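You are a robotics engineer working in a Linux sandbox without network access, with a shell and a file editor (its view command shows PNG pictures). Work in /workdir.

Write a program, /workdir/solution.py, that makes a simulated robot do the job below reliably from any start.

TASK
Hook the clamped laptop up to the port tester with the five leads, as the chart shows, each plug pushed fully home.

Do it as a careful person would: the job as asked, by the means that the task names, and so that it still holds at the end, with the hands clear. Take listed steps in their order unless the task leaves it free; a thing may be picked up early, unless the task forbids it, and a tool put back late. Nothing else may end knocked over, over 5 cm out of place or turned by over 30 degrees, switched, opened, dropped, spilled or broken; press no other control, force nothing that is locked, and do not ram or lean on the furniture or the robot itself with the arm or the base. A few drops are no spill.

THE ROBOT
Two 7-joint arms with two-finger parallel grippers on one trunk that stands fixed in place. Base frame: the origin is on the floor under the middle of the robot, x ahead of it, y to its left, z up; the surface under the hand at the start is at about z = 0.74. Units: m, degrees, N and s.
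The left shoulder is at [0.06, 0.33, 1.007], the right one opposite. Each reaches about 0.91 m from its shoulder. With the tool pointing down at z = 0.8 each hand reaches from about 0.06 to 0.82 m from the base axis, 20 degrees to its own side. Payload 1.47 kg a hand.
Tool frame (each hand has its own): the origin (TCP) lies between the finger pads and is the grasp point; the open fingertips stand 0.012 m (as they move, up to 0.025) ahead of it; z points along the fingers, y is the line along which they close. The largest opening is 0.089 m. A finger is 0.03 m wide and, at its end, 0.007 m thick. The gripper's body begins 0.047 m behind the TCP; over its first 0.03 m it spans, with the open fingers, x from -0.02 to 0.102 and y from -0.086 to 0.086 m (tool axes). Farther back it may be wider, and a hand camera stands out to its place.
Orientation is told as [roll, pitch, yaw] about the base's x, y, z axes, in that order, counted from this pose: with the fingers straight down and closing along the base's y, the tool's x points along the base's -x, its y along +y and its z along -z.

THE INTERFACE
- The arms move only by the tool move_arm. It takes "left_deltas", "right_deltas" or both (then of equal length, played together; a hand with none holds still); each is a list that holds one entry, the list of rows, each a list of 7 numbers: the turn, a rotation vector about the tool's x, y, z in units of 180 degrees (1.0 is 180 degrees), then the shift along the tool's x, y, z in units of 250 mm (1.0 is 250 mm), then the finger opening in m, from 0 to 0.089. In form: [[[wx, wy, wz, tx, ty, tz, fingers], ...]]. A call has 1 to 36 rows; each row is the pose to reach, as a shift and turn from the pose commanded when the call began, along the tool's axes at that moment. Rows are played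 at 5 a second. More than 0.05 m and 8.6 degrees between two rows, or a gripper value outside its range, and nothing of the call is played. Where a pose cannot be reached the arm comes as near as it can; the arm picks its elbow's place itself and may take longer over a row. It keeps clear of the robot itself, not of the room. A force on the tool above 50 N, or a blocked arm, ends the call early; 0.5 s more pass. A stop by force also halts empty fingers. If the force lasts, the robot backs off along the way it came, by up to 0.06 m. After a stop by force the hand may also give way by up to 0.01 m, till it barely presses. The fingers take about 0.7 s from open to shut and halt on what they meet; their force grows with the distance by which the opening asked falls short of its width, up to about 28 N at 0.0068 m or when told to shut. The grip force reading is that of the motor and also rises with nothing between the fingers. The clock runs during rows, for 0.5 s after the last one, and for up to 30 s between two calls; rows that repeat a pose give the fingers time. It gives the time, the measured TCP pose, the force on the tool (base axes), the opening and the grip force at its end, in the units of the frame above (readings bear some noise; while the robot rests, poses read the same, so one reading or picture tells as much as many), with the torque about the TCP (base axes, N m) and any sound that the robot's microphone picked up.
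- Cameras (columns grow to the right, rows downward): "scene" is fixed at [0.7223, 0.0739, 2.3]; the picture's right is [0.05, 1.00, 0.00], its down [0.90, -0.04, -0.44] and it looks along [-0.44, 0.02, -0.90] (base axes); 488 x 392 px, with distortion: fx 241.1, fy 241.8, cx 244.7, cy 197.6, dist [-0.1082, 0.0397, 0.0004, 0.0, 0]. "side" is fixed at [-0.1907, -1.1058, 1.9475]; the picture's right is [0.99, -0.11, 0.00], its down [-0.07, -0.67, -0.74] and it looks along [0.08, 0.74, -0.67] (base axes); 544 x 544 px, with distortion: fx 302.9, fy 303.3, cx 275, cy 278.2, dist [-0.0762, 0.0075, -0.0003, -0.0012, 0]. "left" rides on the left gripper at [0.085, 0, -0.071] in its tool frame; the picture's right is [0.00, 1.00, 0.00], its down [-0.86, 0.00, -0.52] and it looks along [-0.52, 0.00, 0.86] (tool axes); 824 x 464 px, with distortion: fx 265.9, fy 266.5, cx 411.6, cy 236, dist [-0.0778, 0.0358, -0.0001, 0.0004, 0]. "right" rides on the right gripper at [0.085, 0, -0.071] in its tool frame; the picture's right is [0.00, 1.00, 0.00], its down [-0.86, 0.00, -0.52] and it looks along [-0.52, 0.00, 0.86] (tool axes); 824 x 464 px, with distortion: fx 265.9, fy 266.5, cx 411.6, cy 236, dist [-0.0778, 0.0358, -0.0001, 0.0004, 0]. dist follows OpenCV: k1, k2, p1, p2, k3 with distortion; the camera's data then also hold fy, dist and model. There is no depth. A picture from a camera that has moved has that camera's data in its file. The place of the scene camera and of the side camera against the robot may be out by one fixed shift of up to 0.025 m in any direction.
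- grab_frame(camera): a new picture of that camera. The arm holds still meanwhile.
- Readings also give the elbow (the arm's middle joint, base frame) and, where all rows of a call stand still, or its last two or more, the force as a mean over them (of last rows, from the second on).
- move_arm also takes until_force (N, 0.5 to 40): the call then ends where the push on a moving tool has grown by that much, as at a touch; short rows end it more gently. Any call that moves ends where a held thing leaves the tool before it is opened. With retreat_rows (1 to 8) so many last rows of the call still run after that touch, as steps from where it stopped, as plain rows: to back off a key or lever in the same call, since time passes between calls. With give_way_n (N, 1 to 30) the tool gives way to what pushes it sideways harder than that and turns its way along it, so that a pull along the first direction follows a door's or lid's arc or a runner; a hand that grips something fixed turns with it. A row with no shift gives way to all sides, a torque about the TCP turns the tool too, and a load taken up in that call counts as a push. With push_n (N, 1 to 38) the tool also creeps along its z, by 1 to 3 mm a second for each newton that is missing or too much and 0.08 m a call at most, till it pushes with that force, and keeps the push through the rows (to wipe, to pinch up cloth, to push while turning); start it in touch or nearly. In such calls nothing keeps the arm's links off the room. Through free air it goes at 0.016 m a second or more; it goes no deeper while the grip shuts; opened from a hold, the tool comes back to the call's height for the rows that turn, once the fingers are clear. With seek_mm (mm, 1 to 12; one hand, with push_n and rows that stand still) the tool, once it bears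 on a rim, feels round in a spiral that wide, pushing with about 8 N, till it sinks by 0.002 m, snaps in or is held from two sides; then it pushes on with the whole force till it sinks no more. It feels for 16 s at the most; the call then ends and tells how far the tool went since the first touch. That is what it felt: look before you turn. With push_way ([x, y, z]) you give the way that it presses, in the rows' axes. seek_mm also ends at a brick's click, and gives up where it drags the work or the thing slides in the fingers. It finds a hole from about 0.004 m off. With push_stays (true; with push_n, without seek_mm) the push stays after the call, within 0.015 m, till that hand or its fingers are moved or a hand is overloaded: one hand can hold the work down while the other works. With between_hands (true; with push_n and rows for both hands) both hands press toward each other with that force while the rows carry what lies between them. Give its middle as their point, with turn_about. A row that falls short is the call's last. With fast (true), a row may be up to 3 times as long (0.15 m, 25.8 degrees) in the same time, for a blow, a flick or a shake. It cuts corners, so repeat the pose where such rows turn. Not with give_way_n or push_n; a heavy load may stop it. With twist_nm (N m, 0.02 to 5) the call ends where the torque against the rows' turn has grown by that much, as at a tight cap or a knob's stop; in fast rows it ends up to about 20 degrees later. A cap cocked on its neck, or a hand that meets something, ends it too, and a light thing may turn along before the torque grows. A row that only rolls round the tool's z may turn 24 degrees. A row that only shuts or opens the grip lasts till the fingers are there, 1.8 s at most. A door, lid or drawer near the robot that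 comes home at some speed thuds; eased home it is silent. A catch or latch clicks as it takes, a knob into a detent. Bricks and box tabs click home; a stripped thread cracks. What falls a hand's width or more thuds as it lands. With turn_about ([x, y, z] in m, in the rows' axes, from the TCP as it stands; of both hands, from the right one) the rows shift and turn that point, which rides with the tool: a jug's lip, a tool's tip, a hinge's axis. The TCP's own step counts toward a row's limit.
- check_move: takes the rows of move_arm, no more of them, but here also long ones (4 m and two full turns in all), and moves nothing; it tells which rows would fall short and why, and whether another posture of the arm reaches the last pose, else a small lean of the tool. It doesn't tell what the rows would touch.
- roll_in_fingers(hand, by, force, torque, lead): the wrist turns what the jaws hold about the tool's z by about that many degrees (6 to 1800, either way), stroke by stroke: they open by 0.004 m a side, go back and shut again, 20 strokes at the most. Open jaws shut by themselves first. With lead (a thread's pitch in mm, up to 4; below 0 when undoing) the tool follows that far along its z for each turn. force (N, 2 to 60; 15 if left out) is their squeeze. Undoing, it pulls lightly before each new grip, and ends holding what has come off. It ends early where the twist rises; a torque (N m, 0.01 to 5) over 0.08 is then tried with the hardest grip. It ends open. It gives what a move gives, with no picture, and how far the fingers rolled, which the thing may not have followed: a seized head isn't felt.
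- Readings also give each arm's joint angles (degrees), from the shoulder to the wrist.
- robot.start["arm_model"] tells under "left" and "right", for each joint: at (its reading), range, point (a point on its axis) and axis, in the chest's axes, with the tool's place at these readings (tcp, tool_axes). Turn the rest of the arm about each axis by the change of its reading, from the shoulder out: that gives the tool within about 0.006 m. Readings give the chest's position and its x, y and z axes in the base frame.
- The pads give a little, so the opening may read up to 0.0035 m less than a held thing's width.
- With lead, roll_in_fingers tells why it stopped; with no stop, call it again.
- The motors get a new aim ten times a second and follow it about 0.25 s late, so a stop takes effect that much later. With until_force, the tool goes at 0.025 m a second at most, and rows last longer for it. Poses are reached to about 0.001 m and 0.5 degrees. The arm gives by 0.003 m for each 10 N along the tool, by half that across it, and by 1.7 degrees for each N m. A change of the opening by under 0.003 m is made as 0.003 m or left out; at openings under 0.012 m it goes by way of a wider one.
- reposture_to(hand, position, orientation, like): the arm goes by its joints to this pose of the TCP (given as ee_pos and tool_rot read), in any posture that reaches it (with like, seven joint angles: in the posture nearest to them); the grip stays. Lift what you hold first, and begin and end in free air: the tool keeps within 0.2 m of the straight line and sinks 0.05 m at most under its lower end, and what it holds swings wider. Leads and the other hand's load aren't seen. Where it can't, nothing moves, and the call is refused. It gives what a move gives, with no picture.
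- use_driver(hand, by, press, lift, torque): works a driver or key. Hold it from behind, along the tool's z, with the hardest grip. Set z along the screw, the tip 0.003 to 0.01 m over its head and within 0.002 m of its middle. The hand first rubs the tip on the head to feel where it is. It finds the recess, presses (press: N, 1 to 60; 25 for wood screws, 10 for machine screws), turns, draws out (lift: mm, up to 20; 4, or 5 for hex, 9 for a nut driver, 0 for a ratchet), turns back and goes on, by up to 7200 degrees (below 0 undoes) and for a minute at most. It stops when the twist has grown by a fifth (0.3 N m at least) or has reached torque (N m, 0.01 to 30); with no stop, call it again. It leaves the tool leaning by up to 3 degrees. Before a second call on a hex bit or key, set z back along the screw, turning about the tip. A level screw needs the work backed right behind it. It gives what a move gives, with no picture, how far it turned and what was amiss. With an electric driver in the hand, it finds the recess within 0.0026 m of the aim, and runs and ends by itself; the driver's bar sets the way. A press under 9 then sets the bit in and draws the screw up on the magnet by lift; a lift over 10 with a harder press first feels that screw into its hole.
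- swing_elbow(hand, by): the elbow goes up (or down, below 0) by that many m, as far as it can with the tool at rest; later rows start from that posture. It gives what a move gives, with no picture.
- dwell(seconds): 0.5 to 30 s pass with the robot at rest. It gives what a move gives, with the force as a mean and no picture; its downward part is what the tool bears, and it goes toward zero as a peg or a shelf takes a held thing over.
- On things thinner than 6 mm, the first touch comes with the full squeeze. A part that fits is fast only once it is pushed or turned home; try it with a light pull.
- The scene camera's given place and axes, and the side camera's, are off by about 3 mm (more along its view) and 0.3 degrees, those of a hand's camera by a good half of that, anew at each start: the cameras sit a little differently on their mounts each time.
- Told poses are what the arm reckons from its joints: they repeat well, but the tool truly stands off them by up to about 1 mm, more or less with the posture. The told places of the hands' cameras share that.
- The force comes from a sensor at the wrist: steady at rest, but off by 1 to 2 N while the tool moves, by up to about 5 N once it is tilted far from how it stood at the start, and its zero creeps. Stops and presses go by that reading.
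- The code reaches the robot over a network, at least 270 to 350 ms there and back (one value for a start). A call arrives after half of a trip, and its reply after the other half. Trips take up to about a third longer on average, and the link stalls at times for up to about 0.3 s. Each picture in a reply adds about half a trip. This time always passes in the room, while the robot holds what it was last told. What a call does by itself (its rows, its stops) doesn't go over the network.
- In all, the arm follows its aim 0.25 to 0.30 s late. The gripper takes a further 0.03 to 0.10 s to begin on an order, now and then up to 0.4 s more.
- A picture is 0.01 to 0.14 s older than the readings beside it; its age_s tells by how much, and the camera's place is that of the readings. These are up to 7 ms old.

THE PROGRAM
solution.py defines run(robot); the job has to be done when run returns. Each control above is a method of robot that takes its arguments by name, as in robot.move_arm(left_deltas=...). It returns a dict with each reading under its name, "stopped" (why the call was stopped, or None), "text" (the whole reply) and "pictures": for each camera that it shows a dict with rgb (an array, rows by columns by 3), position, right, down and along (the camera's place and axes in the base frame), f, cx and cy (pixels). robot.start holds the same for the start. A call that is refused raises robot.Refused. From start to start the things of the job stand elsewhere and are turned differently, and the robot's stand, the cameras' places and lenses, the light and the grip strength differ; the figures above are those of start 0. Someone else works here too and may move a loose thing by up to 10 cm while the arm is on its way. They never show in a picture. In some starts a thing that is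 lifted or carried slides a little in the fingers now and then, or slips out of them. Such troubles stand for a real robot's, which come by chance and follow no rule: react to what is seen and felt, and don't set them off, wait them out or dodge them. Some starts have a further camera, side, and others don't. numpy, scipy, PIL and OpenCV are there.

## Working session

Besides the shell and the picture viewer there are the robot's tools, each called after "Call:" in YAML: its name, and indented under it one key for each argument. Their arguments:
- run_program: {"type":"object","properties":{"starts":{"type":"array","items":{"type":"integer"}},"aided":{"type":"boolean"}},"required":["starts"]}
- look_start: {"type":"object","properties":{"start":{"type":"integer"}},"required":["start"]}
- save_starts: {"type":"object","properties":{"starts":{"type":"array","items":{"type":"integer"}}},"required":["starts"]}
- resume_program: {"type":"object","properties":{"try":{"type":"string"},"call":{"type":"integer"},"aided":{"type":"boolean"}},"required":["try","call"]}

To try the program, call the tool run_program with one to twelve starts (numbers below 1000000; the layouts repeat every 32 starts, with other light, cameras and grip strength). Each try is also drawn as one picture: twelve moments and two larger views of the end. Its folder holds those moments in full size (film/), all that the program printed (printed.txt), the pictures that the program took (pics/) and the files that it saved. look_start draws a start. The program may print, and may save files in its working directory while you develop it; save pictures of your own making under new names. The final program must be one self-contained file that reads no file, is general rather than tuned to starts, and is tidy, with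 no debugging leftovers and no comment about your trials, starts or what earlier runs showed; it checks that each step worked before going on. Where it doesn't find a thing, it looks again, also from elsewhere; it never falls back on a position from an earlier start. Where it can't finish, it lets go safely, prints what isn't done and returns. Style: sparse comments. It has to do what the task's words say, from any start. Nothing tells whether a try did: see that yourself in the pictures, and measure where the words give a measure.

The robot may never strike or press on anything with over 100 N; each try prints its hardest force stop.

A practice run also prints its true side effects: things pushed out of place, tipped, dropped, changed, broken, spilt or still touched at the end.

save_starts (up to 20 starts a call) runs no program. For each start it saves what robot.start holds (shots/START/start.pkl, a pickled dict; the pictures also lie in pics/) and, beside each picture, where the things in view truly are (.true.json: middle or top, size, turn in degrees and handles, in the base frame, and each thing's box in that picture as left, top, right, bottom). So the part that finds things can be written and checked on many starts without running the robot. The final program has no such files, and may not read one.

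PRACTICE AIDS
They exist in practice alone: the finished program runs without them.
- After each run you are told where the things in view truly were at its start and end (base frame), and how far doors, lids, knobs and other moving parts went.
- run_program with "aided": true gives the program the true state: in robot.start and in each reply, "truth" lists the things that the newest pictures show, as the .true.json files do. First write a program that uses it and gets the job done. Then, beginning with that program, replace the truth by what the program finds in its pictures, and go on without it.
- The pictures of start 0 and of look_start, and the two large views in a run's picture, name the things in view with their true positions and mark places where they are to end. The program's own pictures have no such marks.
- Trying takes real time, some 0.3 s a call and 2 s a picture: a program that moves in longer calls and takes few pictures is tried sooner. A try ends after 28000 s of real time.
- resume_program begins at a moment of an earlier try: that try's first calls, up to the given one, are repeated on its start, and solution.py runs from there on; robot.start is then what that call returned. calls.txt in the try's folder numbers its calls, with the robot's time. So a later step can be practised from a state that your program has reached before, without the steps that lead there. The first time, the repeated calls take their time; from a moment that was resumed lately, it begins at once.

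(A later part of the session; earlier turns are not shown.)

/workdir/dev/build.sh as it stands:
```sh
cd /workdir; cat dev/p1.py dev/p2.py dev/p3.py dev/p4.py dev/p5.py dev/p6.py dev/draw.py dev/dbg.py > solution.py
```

```bash
cd /workdir && cat dev/p6.py dev/dbg.py dev/draw.py dev/rp.py dev/t10.py dev/ms.py
```

```text
class Job(Bench):
    def __init__(self, robot):
        super().__init__(robot)
        self.balked = []

    def approach(self, hand, place, turn):
        """Brings one hand to a pose over the bench while the other steps aside."""
        goals = {hand: (place, turn), OTHER[hand]: (np.array([0.38, -0.52 * SIDE[hand], 1.1]), attitude(-20 * SIDE[hand]))}
        return self.arms.move(goals, settle=1) or self.arms.move({hand: goals[hand]}, settle=1)

    def lower(self, hand, place, turn):
        """Sets the fingers down by feel; tells how far above the aim they came to rest."""
        self.arms.move({hand: (place + 0.02 * UP, turn)})
        self.arms.move({hand: (place, turn)}, step=0.004, until_force=5, settle=1)
        return self.arms.pose(hand)[0][2] - place[2]

    def let_go(self, hand, opening):
        self.arms.grip(hand, opening)
        self.arms.shift(hand, [-0.01, 0, TABLE + 0.13 - self.arms.pose(hand)[0][2]])

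    def holds(self, name, hand):
        return abs(self.arms.reading[hand + '_opening'] - LEADS[name].width) < 0.0013

    def pick(self, name, plug, hand, flip=0):
        """Takes a plug up; gives the TCP's height at which it had lain, or None."""
        lead, arms = LEADS[name], self.arms
        arms.opening[hand] = lead.width + 2 * GRIP_GAP
        yaw = plug.yaw + flip
        over = next((p for p in plug.place + np.outer([0.05, 0.025], way(yaw)) if self.can_work(hand, p, yaw)), plug.place)
        if not self.approach(hand, np.r_[over, TABLE + 0.115], attitude(yaw, LEAN)):
            return None
        near = Map([self.view(hand)], plug.place - 0.07, plug.place + 0.07, 0.0005, self.hidden)
        same = [p for p in near.plugs(name, 0) if np.linalg.norm(p.place - plug.place) < 0.012 and abs(wrap(p.yaw - plug.yaw)) < 15]
        if not same:
            return None
        if self.lower(hand, *grasp_pose(same[0].place, same[0].yaw + flip)) < 0.0025:
            arms.grip(hand, 0)
        if not (arms.opening[hand] == 0 and self.holds(name, hand)):
            self.let_go(hand, lead.width + 2 * GRIP_GAP)
            return None
        level = arms.pose(hand)[0][2]
        arms.shift(hand, np.r_[-0.02 * way(plug.yaw), 0.11], step=0.03)
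        return level

    def put_down(self, name, plug, hand, flip, level, bound_for):
        place, turn = grasp_pose(*self.best_spot(name, plug, hand, flip, bound_for))
        self.arms.move({hand: (np.r_[place[:2], level + 0.11], turn)}, step=0.03)
        self.lower(hand, np.r_[place[:2], level + 0.0005], turn)
        self.let_go(hand, LEADS[name].width + 2 * GRIP_GAP)

    def relay(self, name, plug, hand, flip, bound_for):
        level = self.pick(name, plug, hand, flip)
        if level is not None:
            self.put_down(name, plug, hand, flip, level, bound_for)
        return level is not None

    def push(self, hand, home, turn, force):
        self.arms.move({hand: (home + 0.016 * heading(self.panel[hand][3])[0], turn)}, step=0.0016, until_force=force)
        return self.arms.pose(hand)[0][0] - home[0]

    def insert(self, name, hand, level):
        """Pushes the held plug into its port; tells whether it went home."""
        lead, arms = LEADS[name], self.arms
        ahead, turn = heading(self.panel[hand][3])[0], attitude(self.panel[hand][3], LEAN)
        home = np.r_[self.port(name, hand), level + PORT_HEIGHT - lead.height / 2] - (BODY / 2 + GRIP_BACK + FINGER * turn[0, 2]) * ahead
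        before = home - (lead.tip + 0.006) * ahead
        if not (arms.move({hand: (before + 0.06 * UP, turn)}, step=0.03) and self.holds(name, hand)):
            return False
        arms.move({hand: (before, turn)}, step=0.015, settle=1)
        arms.sounds = ''
        depth = self.push(hand, home, turn, 26)
        if 'snap' not in arms.sounds and depth < -0.005 and self.holds(name, hand):
            arms.move({hand: (home + (depth - 0.003) * ahead, turn)}, step=0.01, settle=1)
            arms.play({hand: [np.zeros(6)] * 5}, push_n=24, seek_mm=6, push_way=[float(v) for v in ahead @ turn])
            depth = arms.pose(hand)[0][0] - home[0]
        if 'snap' not in arms.sounds and depth > -0.005 and self.holds(name, hand):
            # The fingers may have met the panel first: take the plug farther back.
            arms.grip(hand, lead.width + 0.004)
            arms.move({hand: (home + (depth - 0.005) * ahead, turn)}, step=0.01, settle=1)
            arms.grip(hand, 0)
            if self.holds(name, hand) and self.push(hand, home, turn, 33) < depth - 0.003:
                return True
        if 'snap' in arms.sounds:
            return True
        arms.move({hand: (before - 0.004 * ahead, turn)}, step=0.004)
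        arms.shift(hand, 0.06 * UP)
        return False

    def plug_in(self, name, plug, hand):
        level = self.pick(name, plug, hand)
        if level is None:
            return False
        if self.insert(name, hand, level):
            self.filled.add((name, hand))
            self.let_go(hand, LEADS[name].width + 2 * GRIP_GAP)
        elif self.arms.reading[hand + '_opening'] > 0.002:
            self.put_down(name, plug, hand, 0, level, hand)
        return True

    def drag(self, name, plug, bound_for):
        best = self.best_drag(name, plug, bound_for)
        if best is None:
            return False
        _, hand, (start, yaw), (end, facing) = best
        arms, turn, level = self.arms, attitude(yaw), TABLE + FINGER - 0.0003
        arms.opening[hand] = PINCH_OPENING
        held = False
        if self.approach(hand, np.r_[start, TABLE + 0.12], turn):
            held = self.lower(hand, np.r_[start, level], turn) < 0.0025 and 0.001 < arms.grip(hand, 0) < 0.005
            if held:
                arms.move({hand: (np.r_[start + 0.1 * (end - start), level + 0.008], turn)}, step=0.01)
                arms.move({hand: (np.r_[end, level + 0.008], attitude(facing))}, step=0.012)
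            self.let_go(hand, PINCH_OPENING)
        if not held:
            self.missed.append(start)
        return held

    def next_step(self, name):
        """The cost of what a lead needs next, that step, and its plug and hands."""
        pairs = list(zip(self.empty(name), self.plugs[name]))
        grips = {}
        for hand, plug in pairs:
            balks = sum(other == name and np.linalg.norm(place - plug.place) < 0.015 for other, place in self.balked)
            free = plug.shows and not balks and self.grasp_room(name, plug.place, plug.yaw, self.room(name, plug)) > 0.0015
            grips[hand] = self.grips(plug.place, plug.yaw) if free else []
            if not grips[hand]:
                return 2 + 2 * max(0, balks - 1) + (not plug.shows), self.drag, (plug, hand)
        if len(pairs) < len(self.empty(name)):
            return None
        direct = []
        for hand, plug in pairs:
            port = self.port(name, hand)
            # A plug may neither cross its partner's cord nor tow the partner along.
            if (hand, 0) in grips[hand] and all(SIDE[hand] * (port[1] - other.place[1]) > 0.07 and np.linalg.norm(port - other.place) < LEAD_SPAN
                                                for _, other in pairs if other is not plug):
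                direct.append((np.linalg.norm(port - plug.place), plug, hand))
        if direct:
            return 0, self.plug_in, min(direct, key=lambda option: option[0])[1:]
        hand, plug = max(pairs, key=lambda pair: SIDE[pair[0]] * (self.middle - pair[1].place[1]))
        return 1.5, self.relay, (plug, *grips[hand][0], hand)

    def urgency(self, name):
        """Leads that are begun come first, then those that lie across others."""
        others = [other for other in LEADS if other != name and self.empty(other)]
        crossings = sum(distance.cdist(plug.cord, each.cord).min() < 0.005 for plug in self.plugs[name] for other in others for each in self.plugs[other])
        return 4 * (name == self.current) + 4 * (len(self.empty(name)) == 1) + 0.3 * min(crossings, 2)

    def work(self):
        self.find_panels()
        self.current = None
        for _ in range(40):
            self.survey()
            steps = [(step[0] - self.urgency(name), name, *step[1:]) for name in LEADS if self.empty(name) for step in [self.next_step(name)] if step]
            if not steps:
                break
            _, self.current, action, details = min(steps, key=lambda step: step[0])
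            if not action(self.current, *details):
                self.balked.append((self.current, details[0].place))


def run(robot):
    Job(robot).work()


import pickle, traceback
np.set_printoptions(precision=3, suppress=True, linewidth=200)
class Spy:
    def __init__(s, r): s.r, s.n, s.start, s.clock, s.last = r, 0, r.start, 0, {}
    def __getattr__(s, k):
        f = getattr(s.r, k)
        if k == 'Refused': return f
        def g(*a, **kw):
            o = f(*a, **kw); s.n += 1; s.clock = o.get('clock', s.clock)
            if k == 'grab_frame': s.last[kw['camera']] = s.n; s.truth = o.get('truth')
            st = o.get('stopped')
            if o.get('heard') and o['heard'] != 'snap': log('  !! heard', o['heard'], 'call', s.n)
            if k == 'reposture_to': log('  reposture', kw['hand'])
            if st and 'as much as was asked' not in st: log('  !! stopped', st[:110], 'call', s.n)
            if 'out of reach' in o.get('text', '') or 'fell short' in o.get('text', ''): log('  !! reach', s.n, [l for l in o['text'].split('\n') if 'reach' in l or 'short' in l][0][:150])
            return o
        return g
LOG = open('log.txt', 'w')
def log(*a): print(*a, file=LOG, flush=True)
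class Dbg(Job):
    k = -1; story = ''
    def survey(s, *a):
        was = set(s.filled); r = super().survey(*a); s.k += 1
        if was - s.filled: log('  !! unseated', was - s.filled); s.story += ' (unseated)'
        s.im, s.P = draw(s.map, s.plugs)
        for c in s.hung.values():
            for q in s.P(c)[::2]: cv2.circle(s.im, tuple(map(int, q)), 1, (255, 255, 0), -1)
        s.save('')
        pickle.dump(dict(missed=list(s.missed), shift=s.shift, panel=s.panel, filled=was, pics=dict(s.robot.last), call=s.robot.n, balked=list(s.balked), current=s.current), open(f's{s.k:02d}.pkl', 'wb'))
        miss = [n for n in LEADS if len(s.plugs[n]) < len(s.empty(n)) or not all(p.shows for p in s.plugs[n])]
        if miss: log(f'  !! survey {s.k} misses', miss); s.story += '?'
        return r
    def save(s, tag):
        cv2.putText(s.im, f'{s.k} {tag}', (5, 45), 0, 0.7, (0, 255, 255), 2); cv2.imwrite(f'm{s.k:02d}.png', s.im)
    def act(s, kind, name, plug, *a):
        log(f'{s.k} t={s.robot.clock:.0f} call {s.robot.n}', kind, name, *a, 'd %.3f y %.3f yaw %.0f' % (s.face - plug.place[0], plug.place[1] - s.middle, plug.yaw))
        cv2.circle(s.im, tuple(map(int, s.P(plug.place))), 25, (255, 0, 255), 2); s.save(f'{kind} {name} {a[0]}')
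        before = len(s.filled); r = getattr(Job, kind)(s, name, plug, *a)
        s.story += ' ' + dict(drag='d', relay='r', plug_in='I')[kind] + name[0] + ('' if r and (kind != 'plug_in' or len(s.filled) > before) else '!')
        if not r: log('  !! failed', s.arms.reading['left_opening'], s.arms.reading['right_opening'])
        return r
    def drag(s, *a): return s.act('drag', *a)
    def relay(s, *a): return s.act('relay', *a)
    def plug_in(s, *a): return s.act('plug_in', *a)
    def best_drag(s, *a):
        b = super().best_drag(*a); log('   drag', b and '%.1f %s %s %.0f > %s %.0f' % (b[0], b[1], *b[2], *b[3]))
        if b: cv2.arrowedLine(s.im, tuple(map(int, s.P(b[2][0]))), tuple(map(int, s.P(b[3][0]))), (255, 0, 255), 2); s.save('')
        return b
    def lower(s, hand, place, turn):
        r = super().lower(hand, place, turn)
        if r > 0.002: log('   lower rest %.4f' % r)
        return r
    def holds(s, name, hand):
        r = super().holds(name, hand)
        if not r: log('   !! opening', s.arms.reading[hand + '_opening'])
        return r
    def push(s, hand, home, turn, force):
        r = super().push(hand, home, turn, force)
        log('   push', force, (s.arms.pose(hand)[0] - home) * 1000, s.arms.reading.get('heard'))
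        if 'snap' not in s.arms.sounds: s.story += ' (nosnap)'
        return r
def run(robot):
    j = Dbg(Spy(robot))
    try: j.work()
    except Exception: log(traceback.format_exc()); j.story += ' EXC'
    print(len(j.filled), 'filled', 't=%.0f' % j.robot.clock, j.story)
COL=dict(power=(0,200,255),network=(255,80,0),video=(0,0,0),data=(255,255,255),sound=(0,170,0))
def draw(m,plugs,z=1):
    im=np.full(m.seen.shape+(3,),128,np.float32)
    for k,s in m.share.items(): im+=s[...,None]*(np.array(COL[k])-128)
    im[m.clutter]=(128,100,160); im[~m.seen]=(60,60,60)
    im=np.ascontiguousarray(np.clip(im,0,255).astype(np.uint8)[::-1,::-1])
    if z!=1: im=cv2.resize(im,None,fx=z,fy=z)
    H,W=m.seen.shape
    def P(p): c=(np.asarray(p)-m.low)/m.res; return np.round(np.stack([W-1-c[...,1],H-1-c[...,0]],-1)*z).astype(np.int32)
    for k,ps in plugs.items():
        for p in ps:
            a,l=way(p.yaw),way(p.yaw+90); w=LEADS[k].width/2
            cv2.polylines(im,[P([p.place+a*u+l*v for u,v in ((-.014,-w),(.014,-w),(.022,0),(.014,w),(-.014,w))])],True,(0,0,255),1)
            for q in P(p.cord)[::2]: cv2.circle(im,tuple(int(v) for v in q),1,(0,0,255),-1)
    return im,P
import sys,json,pickle,glob,time; sys.path.insert(0,'dev')
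from ds import *
def pic(r,n,h):
    g=[int(l.split()[0]) for l in open(f'runs/{r}/calls.txt') if 'grab' in l]
    fs=sorted((f[:-4] for f in glob.glob(f'runs/{r}/pics/*.png') if '/000_' not in f),key=lambda f:int(f.split('/')[-1].split('_')[0]))
    f=fs[next(i for i,c in enumerate(g) if c>=n)]; assert f.endswith(h),f; p=json.load(open(f+'.json')); p['rgb']=cv2.imread(f+'.png')[...,::-1]; return p
class R: start={}
def job(g,r,k):
    s=pickle.load(open(f'runs/{r}/s{k:02d}.pkl','rb')); j=g['Job'](R())
    j.shift,j.panel,j.filled,j.balked,j.current=s['shift'],s['panel'],set(s['filled']),s['balked'],s['current']
    j.arms.move=lambda *a,**k:True; j.step_back=lambda *a,**k:None; j.picture=lambda h:pic(r,s['pics'][h],h); j.call=s['call']
    return j
def parts(g): load(g,'p1','p2','p3','p4','p5','p6','draw'); np.set_printoptions(precision=3,suppress=True,linewidth=200)
import sys; sys.path.insert(0,'dev')
from rp import *
parts(globals())
ims=[]
for a in sys.argv[1:]:
    r,k=a.split(':'); j=job(globals(),r,int(k)); was=set(j.filled); t=time.time(); j.survey(); t1=time.time()
    im,P=draw(j.map,j.plugs)
    for c in j.hung.values():
        for q in P(c)[::2]: cv2.circle(im,tuple(map(int,q)),1,(255,255,0),-1)
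    o=[]
    for n in LEADS:
        s=j.empty(n) and j.next_step(n)
        if not s: continue
        o.append(f'{n[0]}:{s[1].__name__}/{s[2][1][0]}'+''.join('?' for p in j.plugs[n] if not p.shows))
        if s[1].__name__=='drag':
            b=j.best_drag(n,*s[2]); o[-1]+=' c%.1f'%(b[0] if b else -1)
            if b: cv2.arrowedLine(im,tuple(map(int,P(b[2][0]))),tuple(map(int,P(b[3][0]))),(255,0,255),2)
        if s[1].__name__=='relay':
            b=j.best_spot(n,*s[2]); o[-1]+=' flip%d'%s[2][2]; cv2.arrowedLine(im,tuple(map(int,P(b[0]))),tuple(map(int,P(b[0]+0.03*way(b[1])))),(0,255,255),2)
    print(a,'lost',was-j.filled,o,'%.1f %.1f'%(t1-t,time.time()-t1)); cv2.putText(im,a,(5,45),0,0.7,(0,255,255),2); ims.append(im)
mont.mont(ims,'v/a.png',3 if len(ims)>4 else 2,z=0.7 if len(ims)>4 else 1)
import sys,glob; sys.path.insert(0,'dev'); import mont
r=sys.argv[1]; ks=[int(k) for k in sys.argv[2:]]
fs=[f'runs/{r}/m{k:02d}.png' for k in ks]
mont.mont(fs,'v/a.png',3 if len(fs)>4 else 2,z=0.7 if len(fs)>4 else 1)
```

```bash
cd /workdir && sh dev/build.sh && python -c "import ast;ast.parse(open('solution.py').read())" && ls start0/pics && nproc
```

```text
000_left.json
000_left.png
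000_right.json
000_right.png
000_scene.json
000_scene.png
000_side.json
000_side.png
2
```

View /workdir/start0/pics/000_left.png

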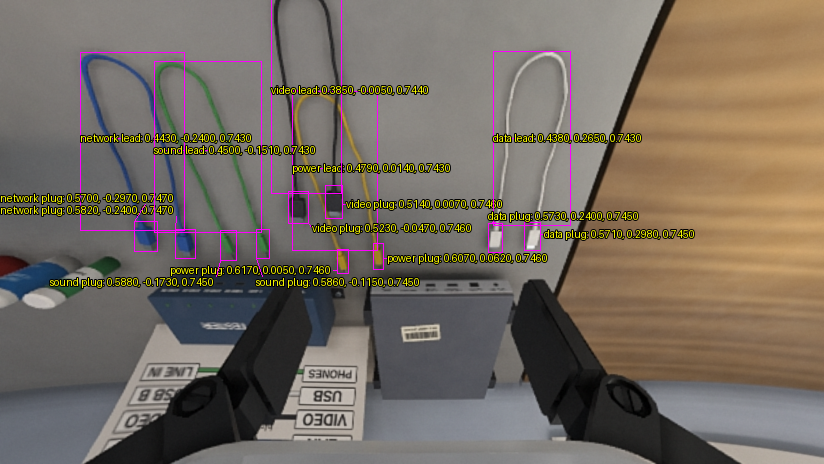

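Call:
run_program:
  starts: [3,8,0,4]

```text
start 3: the program ran to its end; ended at 471 s after 236 calls; force stops 0; side effects: none; picture: runs/017_start3/film.png
truly, at the start (base frame, m): power lead middle [0.474, 0.041, 0.743]; power plug middle [0.594, 0.106, 0.746], turned -79.0 degrees; power plug middle [0.613, 0.051, 0.746], turned -74.0 degrees; network lead middle [0.491, -0.351, 0.743]; network plug middle [0.621, -0.304, 0.747], turned -82.0 degrees; network plug middle [0.629, -0.362, 0.747], turned -82.0 degrees; video lead middle [0.45, 0.034, 0.745]; video plug middle [0.572, -0.038, 0.746], turned -131.0 degrees; video plug middle [0.523, -0.079, 0.746], turned -129.0 degrees; data lead middle [0.508, 0.296, 0.743]; data plug middle [0.632, 0.239, 0.745], turned -127.0 degrees; data plug middle [0.598, 0.193, 0.745], turned -127.0 degrees; sound lead middle [0.473, -0.153, 0.743]; sound plug middle [0.613, -0.148, 0.745], turned -100.0 degrees; sound plug middle [0.603, -0.205, 0.745], turned -100.0 degrees
truly, at the end (base frame, m): power lead middle [0.57, 0.03, 0.761]; power plug middle [0.671, 0.193, 0.782], turned -90.0 degrees; power plug middle [0.671, -0.134, 0.782], turned -90.0 degrees; network lead middle [0.569, -0.003, 0.761]; network plug middle [0.672, 0.16, 0.782], turned -92.0 degrees; network plug middle [0.672, -0.166, 0.782], turned -92.0 degrees; video lead middle [0.569, -0.037, 0.761]; video plug middle [0.67, 0.126, 0.782], turned -89.0 degrees; video plug middle [0.671, -0.199, 0.782], turned -90.0 degrees; data lead middle [0.58, -0.086, 0.764]; data plug middle [0.67, 0.093, 0.782], turned -90.0 degrees; data plug middle [0.671, -0.265, 0.782], turned -90.0 degrees; sound lead middle [0.579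, -0.119, 0.765]; sound plug middle [0.673, 0.061, 0.782], turned -90.0 degrees; sound plug middle [0.673, -0.299, 0.782], turned -90.0 degrees; swab tube middle [0.675, -0.437, 0.784], turned -90.0 degrees
10 filled t=470  Ip Ip dn rn In In dv Iv Iv dd dd rd Id Id ds Is Is

start 8: the program ran to its end; ended at 964 s after 569 calls; force stops 0; side effects: none; picture: runs/017_start8/film.png
truly, at the start (base frame, m): power lead middle [0.382, 0.103, 0.743]; power plug middle [0.516, 0.073, 0.746], turned -115.0 degrees; power plug middle [0.491, 0.02, 0.746], turned -115.0 degrees; network lead middle [0.45, -0.422, 0.743]; network plug middle [0.572, -0.355, 0.747], turned -73.0 degrees; network plug middle [0.589, -0.411, 0.747], turned -73.0 degrees; video lead middle [0.412, -0.081, 0.743]; video plug middle [0.545, -0.046, 0.746], turned -87.0 degrees; video plug middle [0.547, -0.104, 0.746], turned -87.0 degrees; data lead middle [0.36, 0.223, 0.743]; data plug middle [0.493, 0.189, 0.745], turned -116.0 degrees; data plug middle [0.467, 0.137, 0.745], turned -116.0 degrees; sound lead middle [0.393, -0.293, 0.743]; sound plug middle [0.517, -0.229, 0.745], turned -75.0 degrees; sound plug middle [0.533, -0.285, 0.745], turned -75.0 degrees; swab tube middle [0.625, -0.487, 0.784], turned -90.0 degrees
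truly, at the end (base frame, m): power lead middle [0.52, -0.02, 0.762]; power plug middle [0.62, 0.143, 0.782], turned -90.0 degrees; power plug middle [0.621, -0.184, 0.782], turned -90.0 degrees; network lead middle [0.45, -0.422, 0.743]; network plug middle [0.572, -0.355, 0.747], turned -73.0 degrees; network plug middle [0.589, -0.411, 0.747], turned -73.0 degrees; video lead middle [0.412, -0.081, 0.743]; video plug middle [0.545, -0.046, 0.746], turned -87.0 degrees; video plug middle [0.547, -0.104, 0.746], turned -87.0 degrees; data lead middle [0.331, 0.137, 0.743]; data plug middle [0.493, 0.187, 0.745], turned -83.0 degrees; data plug middle [0.405, 0.004, 0.745], turned -126.0 degrees; sound lead middle [0.53, -0.169, 0.763]; sound plug middle [0.623, 0.011, 0.782], turned -90.0 degrees; sound plug middle [0.623, -0.349, 0.782], turned -90.0 degrees; screen cloth middle [0.425, -0.625, 0.756], its own corners [[0.397, -0.508, 0.741], [0.429, -0.602, 0.741], [0.515, -0.75, 0.743], [0.36, -0.597, 0.742]], 28% lying open
4 filled t=964  Ip? Ip Is? rs Is? rd? rd? rd? rd? rd? rd? rd? rd? rd? rd? rd? rd? rd? rd? rd? rd? rd? rd? rd? rd? rd? rd? rd? rd? rd? rd? rd? rd? rd? rd? rd? rd? rd? rd? rd

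start 0: the program ran to its end; ended at 533 s after 307 calls; force stops 0; side effects: none; picture: runs/017_start0/film.png
truly, at the start (base frame, m): power lead middle [0.479, 0.014, 0.743]; power plug middle [0.607, 0.062, 0.746], turned -84.0 degrees; power plug middle [0.617, 0.005, 0.746], turned -81.0 degrees; network lead middle [0.443, -0.24, 0.743]; network plug middle [0.582, -0.24, 0.747], turned -102.0 degrees; network plug middle [0.57, -0.297, 0.747], turned -102.0 degrees; video lead middle [0.385, -0.005, 0.744]; video plug middle [0.514, 0.007, 0.746], turned -97.0 degrees; video plug middle [0.523, -0.047, 0.746], turned -97.0 degrees; data lead middle [0.438, 0.265, 0.743]; data plug middle [0.571, 0.298, 0.745], turned -88.0 degrees; data plug middle [0.573, 0.24, 0.745], turned -88.0 degrees; sound lead middle [0.45, -0.151, 0.743]; sound plug middle [0.586, -0.115, 0.745], turned -87.0 degrees; sound plug middle [0.588, -0.173, 0.745], turned -87.0 degrees
truly, at the end (base frame, m): power lead middle [0.519, 0.085, 0.759]; power plug middle [0.621, 0.242, 0.782], turned -89.0 degrees; power plug middle [0.62, -0.083, 0.782], turned -94.0 degrees; network lead middle [0.349, -0.159, 0.743]; network plug middle [0.407, 0.008, 0.747], turned -45.0 degrees; network plug middle [0.505, -0.275, 0.747], turned -120.0 degrees; video lead middle [0.519, 0.012, 0.761]; video plug middle [0.62, 0.176, 0.782], turned -90.0 degrees; video plug middle [0.62, -0.15, 0.782], turned -90.0 degrees; data lead middle [0.531, -0.035, 0.763]; data plug middle [0.62, 0.143, 0.782], turned -90.0 degrees; data plug middle [0.62, -0.216, 0.782], turned -90.0 degrees; sound lead middle [0.53, -0.069, 0.762]; sound plug middle [0.623, 0.11, 0.782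], turned -89.0 degrees; sound plug middle [0.623, -0.249, 0.782], turned -90.0 degrees; swab tube middle [0.625, -0.387, 0.784], turned -90.0 degrees
8 filled t=532  Is Is dp dp Ip Ip? dn? rn? dn!? dn!? dn!? dn!? dd? rd? Id? Id? dv dv Iv Iv dn rn dn! dn! dn! dn! dn! dn! dn! dn! dn! dn! dn! dn! dn! dn! dn! dn! dn! dn!

start 4: the program ran to its end; ended at 588 s after 318 calls; force stops 0; side effects: none; picture: runs/017_start4/film.png
truly, at the start (base frame, m): power lead middle [0.298, -0.005, 0.741]; power plug middle [0.433, 0.02, 0.746], turned -92.0 degrees; power plug middle [0.431, -0.038, 0.746], turned -92.0 degrees; network lead middle [0.439, -0.336, 0.744]; network plug middle [0.577, -0.317, 0.747], turned -92.0 degrees; network plug middle [0.572, -0.374, 0.747], turned -92.0 degrees; video lead middle [0.383, 0.006, 0.745]; video plug middle [0.518, -0.008, 0.746], turned -112.0 degrees; video plug middle [0.497, -0.062, 0.746], turned -112.0 degrees; data lead middle [0.479, 0.096, 0.743]; data plug middle [0.6, 0.159, 0.745], turned -75.0 degrees; data plug middle [0.615, 0.103, 0.745], turned -75.0 degrees; sound lead middle [0.421, -0.259, 0.744]; sound plug middle [0.52, -0.162, 0.745], turned -54.0 degrees; sound plug middle [0.554, -0.21, 0.745], turned -58.0 degrees; swab tube middle [0.625, -0.437, 0.784], turned -90.0 degrees
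truly, at the end (base frame, m): power lead middle [0.519, 0.03, 0.761]; power plug middle [0.621, 0.193, 0.782], turned -90.0 degrees; power plug middle [0.621, -0.134, 0.782], turned -90.0 degrees; network lead middle [0.518, -0.009, 0.763]; network plug middle [0.622, 0.159, 0.782], turned -90.0 degrees; network plug middle [0.623, -0.167, 0.782], turned -90.0 degrees; video lead middle [0.519, -0.033, 0.757]; video plug middle [0.62, 0.126, 0.782], turned -90.0 degrees; video plug middle [0.62, -0.199, 0.782], turned -91.0 degrees; data lead middle [0.276, 0.048, 0.736]; data plug middle [0.413, 0.098, 0.745], turned -79.0 degrees; data plug middle [0.39, 0.052, 0.745], turned -56.0 degrees; sound lead middle [0.457, -0.045, 0.746]; sound plug middle [0.526, -0.161, 0.745], turned -149.0 degrees; sound plug middle [0.51, -0.165, 0.746], turned -172.0 degrees; swab tube middle [0.625, -0.437, 0.784], turned -90.0 degrees
6 filled t=588  Iv Iv Ip dp Ip rn In In? dd!? dd? dd dd dd dd! dd! dd! dd! ds! ds! ds! ds! ds! ds! dd! dd! dd! dd! dd! ds! ds! ds! ds! ds! dd! dd! dd! dd! dd! ds! ds!
```

```bash
cd /workdir && for s in 8 0 4; do echo == $s; head -70 runs/017_start$s/log.txt | cut -c1-130; done; python dev/ms.py 017_start8 1 2 3 4 5 6
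```

```text
== 8
  reposture left
  reposture right
0 t=18 call 11 plug_in power left d 0.121 y 0.169 yaw -26
   push 26 [-1.634 -0.587  0.1  ] snap
  !! survey 1 misses ['data']
1 t=44 call 25 plug_in power right d 0.144 y 0.113 yaw -48
   push 26 [-0.45   1.228 -0.   ] snap
2 t=73 call 39 plug_in sound right d 0.106 y -0.194 yaw 16
   push 26 [-1.069  1.428  0.2  ] snap
  !! survey 3 misses ['network']
3 t=102 call 53 relay sound right 0 left d 0.119 y -0.137 yaw 30
4 t=127 call 67 plug_in sound left d 0.230 y -0.067 yaw 70
   push 26 [-1.112 -0.388  0.1  ] snap
  !! survey 5 misses ['video']
5 t=156 call 81 relay data left 0 right d 0.167 y 0.234 yaw -26
  !! survey 6 misses ['video']
6 t=179 call 95 relay data left 0 right d 0.234 y 0.102 yaw -35
  !! survey 7 misses ['video']
7 t=202 call 109 relay data left 0 right d 0.229 y 0.100 yaw -35
  !! survey 8 misses ['video']
8 t=226 call 123 relay data left 0 right d 0.229 y 0.100 yaw -35
  !! survey 9 misses ['video']
9 t=248 call 137 relay data left 0 right d 0.230 y 0.100 yaw -35
  !! survey 10 misses ['video']
10 t=272 call 151 relay data left 0 right d 0.230 y 0.100 yaw -35
  !! survey 11 misses ['video']
11 t=295 call 165 relay data left 0 right d 0.230 y 0.100 yaw -35
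  !! survey 12 misses ['video']
12 t=318 call 179 relay data left 0 right d 0.231 y 0.100 yaw -35
  !! survey 13 misses ['video']
13 t=341 call 193 relay data left 0 right d 0.231 y 0.100 yaw -35
  !! survey 14 misses ['video']
14 t=365 call 207 relay data left 0 right d 0.230 y 0.100 yaw -35
  !! survey 15 misses ['video']
15 t=390 call 221 relay data left 0 right d 0.229 y 0.100 yaw -35
  !! survey 16 misses ['video']
16 t=413 call 235 relay data left 0 right d 0.230 y 0.100 yaw -35
  !! survey 17 misses ['video']
17 t=437 call 249 relay data left 0 right d 0.229 y 0.100 yaw -35
  !! survey 18 misses ['video']
18 t=460 call 263 relay data left 0 right d 0.230 y 0.100 yaw -34
  !! survey 19 misses ['video']
19 t=483 call 277 relay data left 0 right d 0.231 y 0.101 yaw -35
  !! survey 20 misses ['video']
20 t=506 call 291 relay data left 0 right d 0.232 y 0.103 yaw -35
  !! survey 21 misses ['video']
21 t=530 call 305 relay data left 0 right d 0.230 y 0.100 yaw -35
  !! survey 22 misses ['video']
22 t=552 call 319 relay data left 0 right d 0.231 y 0.100 yaw -35
  !! survey 23 misses ['video']
23 t=576 call 333 relay data left 0 right d 0.230 y 0.100 yaw -35
  !! survey 24 misses ['video']
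24 t=600 call 347 relay data left 0 right d 0.230 y 0.100 yaw -34
  !! survey 25 misses ['video']
25 t=624 call 361 relay data left 0 right d 0.230 y 0.101 yaw -35
  !! survey 26 misses ['video']
26 t=646 call 375 relay data left 0 right d 0.230 y 0.100 yaw -35
  !! survey 27 misses ['video']
27 t=669 call 389 relay data left 0 right d 0.230 y 0.100 yaw -35
  !! survey 28 misses ['video']
28 t=692 call 403 relay data left 0 right d 0.230 y 0.100 yaw -35
  !! survey 29 misses ['video']
29 t=714 call 417 relay data left 0 right d 0.230 y 0.100 yaw -35
  !! survey 30 misses ['video']
30 t=737 call 431 relay data left 0 right d 0.228 y 0.100 yaw -34
  !! survey 31 misses ['video']
31 t=760 call 445 relay data left 0 right d 0.229 y 0.100 yaw -35
  reposture right
  !! survey 32 misses ['video']
32 t=784 call 460 relay data left 0 right d 0.230 y 0.101 yaw -35
== 0
  reposture left
  reposture right
0 t=18 call 11 plug_in sound right d 0.052 y -0.180 yaw 3
   push 26 [-1.064  0.577 -0.5  ] snap
1 t=44 call 25 plug_in sound left d 0.053 y -0.122 yaw 20
   push 26 [-0.624  0.047  0.1  ] snap
2 t=73 call 39 drag power left d 0.027 y 0.057 yaw 7
   drag 0.5 left [0.505 0.054] 7 > [0.377 0.098] -9
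3 t=93 call 50 drag power right d 0.022 y 0.001 yaw 12
   drag 0.3 right [ 0.57  -0.002] 3 > [ 0.541 -0.008] 10
4 t=113 call 61 plug_in power right d 0.051 y -0.004 yaw 7
   push 26 [-2.015  0.577  0.2  ] snap
5 t=140 call 75 plug_in power left d 0.120 y 0.105 yaw 16
   push 26 [-0.358  0.147  0.1  ] snap
  !! survey 6 misses ['video']
6 t=167 call 89 drag network left d 0.056 y -0.245 yaw -9
   drag 0.3 right [ 0.443 -0.208] -11 > [ 0.341 -0.184] -13
  !! survey 7 misses ['video']
7 t=187 call 100 relay network right 0 left d 0.157 y -0.219 yaw -14
  !! survey 8 misses ['video']
8 t=215 call 114 drag network left d 0.231 y -0.002 yaw 33
   drag None
  !! failed 0.0888 0.0888
  !! survey 9 misses ['video']
9 t=219 call 117 drag network left d 0.232 y -0.002 yaw 33
   drag None
  !! failed 0.0888 0.0888
  !! survey 10 misses ['video']
10 t=222 call 120 drag network left d 0.231 y -0.002 yaw 31
   drag None
  !! failed 0.0888 0.0888
  !! survey 11 misses ['video']
11 t=226 call 123 drag network left d 0.231 y -0.002 yaw 31
   drag None
  !! failed 0.0888 0.0888
  !! survey 12 misses ['video']
12 t=229 call 126 drag data right d 0.060 y 0.236 yaw 2
   drag 0.3 right [0.401 0.23 ] 4 > [0.266 0.221] 4
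  !! survey 13 misses ['video']
13 t=250 call 137 relay data left 0 right d 0.195 y 0.227 yaw 5
  reposture right
  !! survey 14 misses ['video']
14 t=280 call 152 plug_in data left d 0.182 y 0.280 yaw 26
   push 26 [ 4.043 -0.153  0.9  ] snap
  !! survey 15 misses ['video']
15 t=308 call 166 plug_in data right d 0.214 y 0.044 yaw -77
   push 26 [3.286 0.577 0.1  ] snap
  !! survey 16 misses ['video']
16 t=338 call 180 drag video left d 0.098 y 0.041 yaw 55
   drag 0.8 left [0.446 0.028] 1 > [0.303 0.137] -21
17 t=359 call 191 drag video right d 0.116 y -0.053 yaw -14
   drag 0.8 right [ 0.453 -0.031] -10 > [ 0.354 -0.098] 17
18 t=381 call 202 plug_in video right d 0.217 y -0.086 yaw 16
   push 26 [-0.115  0.477 -0.2  ] snap
19 t=409 call 216 plug_in video left d 0.231 y 0.117 yaw 71
   push 26 [-0.391 -0.453 -0.3  ] snap
  reposture left
20 t=439 call 231 drag network left d 0.162 y 0.026 yaw 67
   drag 0.2 right [ 0.4   -0.072] 31 > [ 0.339 -0.157] 54
21 t=461 call 242 relay network right 0 left d 0.205 y -0.072 yaw 43
22 t=485 call 256 drag network left d 0.231 y -0.002 yaw 38
   drag None
  !! failed 0.0888 0.0888
23 t=488 call 259 drag network left d 0.231 y -0.002 yaw 39
   drag None
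  !! failed 0.0888 0.0888
24 t=490 call 262 drag network left d 0.231 y -0.002 yaw 38
   drag None
  !! failed 0.0888 0.0888
25 t=493 call 265 drag network left d 0.231 y 0.001 yaw 42
== 4
  reposture left
  reposture right
0 t=20 call 11 plug_in video left d 0.119 y 0.037 yaw -21
   push 26 [-0.622 -0.169 -0.1  ] snap
1 t=50 call 25 plug_in video right d 0.139 y -0.022 yaw -19
   push 26 [1.004 0.55  0.4  ] snap
2 t=79 call 39 plug_in power right d 0.206 y 0.007 yaw 1
   push 26 [-0.534  0.15   0.1  ] snap
  reposture right
3 t=110 call 54 drag power left d 0.169 y 0.068 yaw 63
   drag 0.3 left [ 0.446 -0.017] 65 > [ 0.391 -0.124] 63
4 t=132 call 65 plug_in power left d 0.231 y -0.001 yaw 89
   push 26 [-1.604  0.031 -0.4  ] snap
5 t=161 call 79 relay network right 0 left d 0.061 y -0.273 yaw 0
6 t=188 call 93 plug_in network right d 0.066 y -0.328 yaw -24
   push 26 [ 0.035  0.45  -0.2  ] snap
7 t=218 call 107 plug_in network left d 0.218 y -0.027 yaw 77
   push 26 [ 0.287 -0.369  0.8  ] snap
  !! survey 8 misses ['data']
8 t=249 call 121 drag data left d 0.021 y 0.147 yaw 14
   drag 8.8 left [0.448 0.046] 21 > [0.247 0.109] -1
   lower rest 0.0037
  !! failed 0.0176 0.0887
  !! survey 9 misses ['data']
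9 t=264 call 129 drag data left d 0.021 y 0.148 yaw 15
   drag 9.2 left [0.548 0.085] 15 > [ 0.5   -0.009] 44
  !! survey 10 misses ['data']
10 t=285 call 140 drag data left d 0.030 y 0.212 yaw 11
   drag 0.4 left [0.427 0.11 ] 11 > [0.242 0.05 ] 18
11 t=308 call 151 drag data right d 0.162 y 0.075 yaw 6
   drag 1.1 left [0.429 0.025] 6 > [0.377 0.055] -15
12 t=328 call 162 drag data right d 0.221 y 0.100 yaw 16
   drag 12.5 left [0.303 0.027] -8 > [0.288 0.001] 23
13 t=347 call 173 drag data right d 0.245 y 0.098 yaw 35
   drag None
  !! failed 0.0887 0.0887
14 t=350 call 176 drag data right d 0.245 y 0.097 yaw 35
   drag None
  !! failed 0.0887 0.0887
15 t=353 call 179 drag data right d 0.245 y 0.098 yaw 35
   drag None
  !! failed 0.0887 0.0887
16 t=357 call 182 drag data right d 0.245 y 0.098 yaw 35
   drag None
  !! failed 0.0887 0.0887
17 t=360 call 185 drag sound left d 0.135 y -0.073 yaw 109
   drag 13.5 right [ 0.516 -0.159] 319 > [ 0.547 -0.321] 283
   lower rest 0.0140
  !! failed 0.0887 0.0176
  reposture right
18 t=377 call 194 drag sound left d 0.135 y -0.074 yaw 108
   drag 16.4 right [ 0.511 -0.161] 326 > [ 0.522 -0.311] 277
   lower rest 0.0139
  !! failed 0.0887 0.0176
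19 t=392 call 202 drag sound left d 0.136 y -0.073 yaw 108
   drag 19.4 right [ 0.514 -0.16 ] 322 > [ 0.536 -0.323] 280
   lower rest 0.0141
  !! failed 0.0887 0.0176
20 t=406 call 210 drag sound left d 0.136 y -0.074 yaw 107
   drag 22.4 right [ 0.511 -0.161] 317 > [ 0.521 -0.311] 277
   lower rest 0.0138
  !! failed 0.0887 0.0176
21 t=421 call 218 drag sound left d 0.135 y -0.074 yaw 108
   drag 25.4 right [ 0.514 -0.161] 308 > [ 0.534 -0.324] 279
   lower rest 0.0140
  !! failed 0.0887 0.0176
22 t=436 call 226 drag sound left d 0.135 y -0.075 yaw 107
   drag 28.4 right [ 0.514 -0.161] 325 > [ 0.536 -0.324] 280
   lower rest 0.0141
  !! failed 0.0887 0.0176
```

View /workdir/v/a.png

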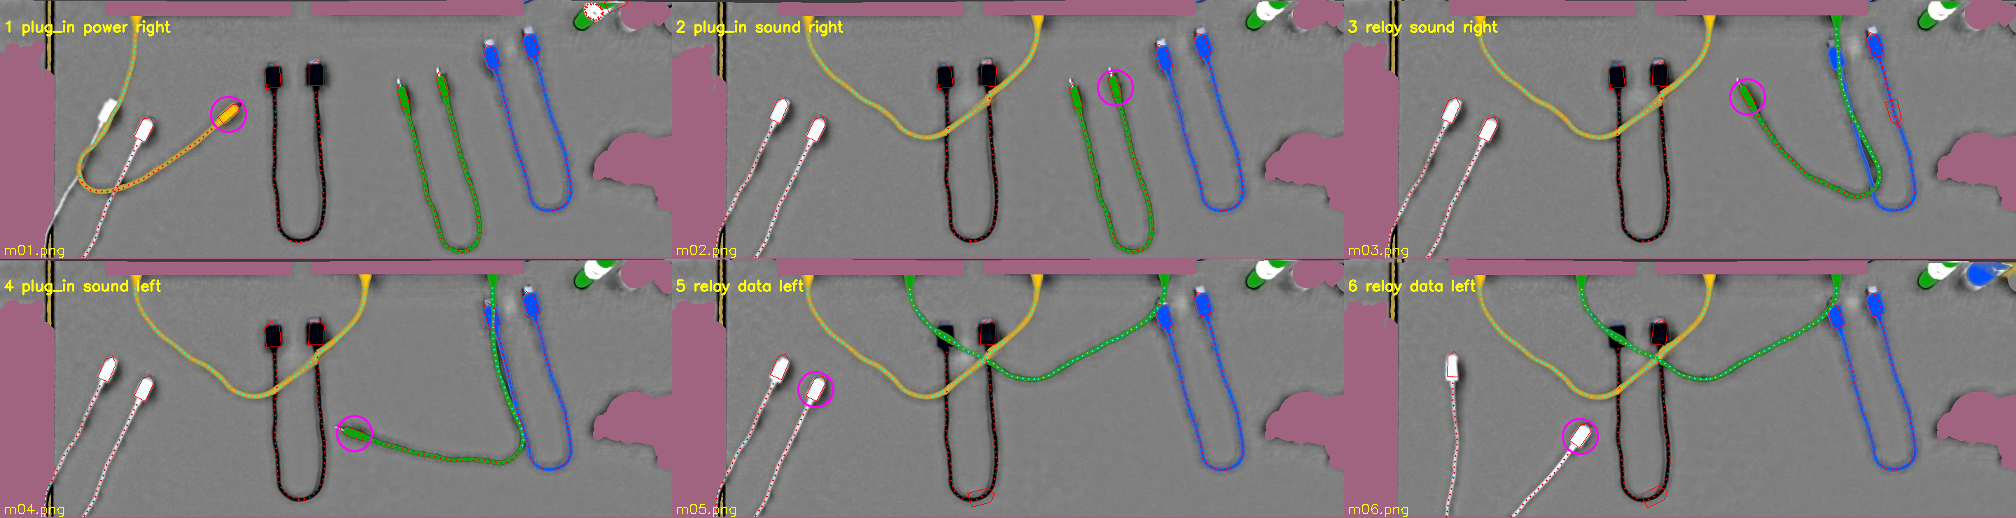

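```bash
cd /workdir && python dev/ms.py 017_start0 0 5 6 7 8 15 16 20 21 22 && cp v/a.png v/b.png && python dev/ms.py 017_start4 0 1 2 3 4 5 6 7 8 9 10 11 12 13 17
```

```text
(no output)
```

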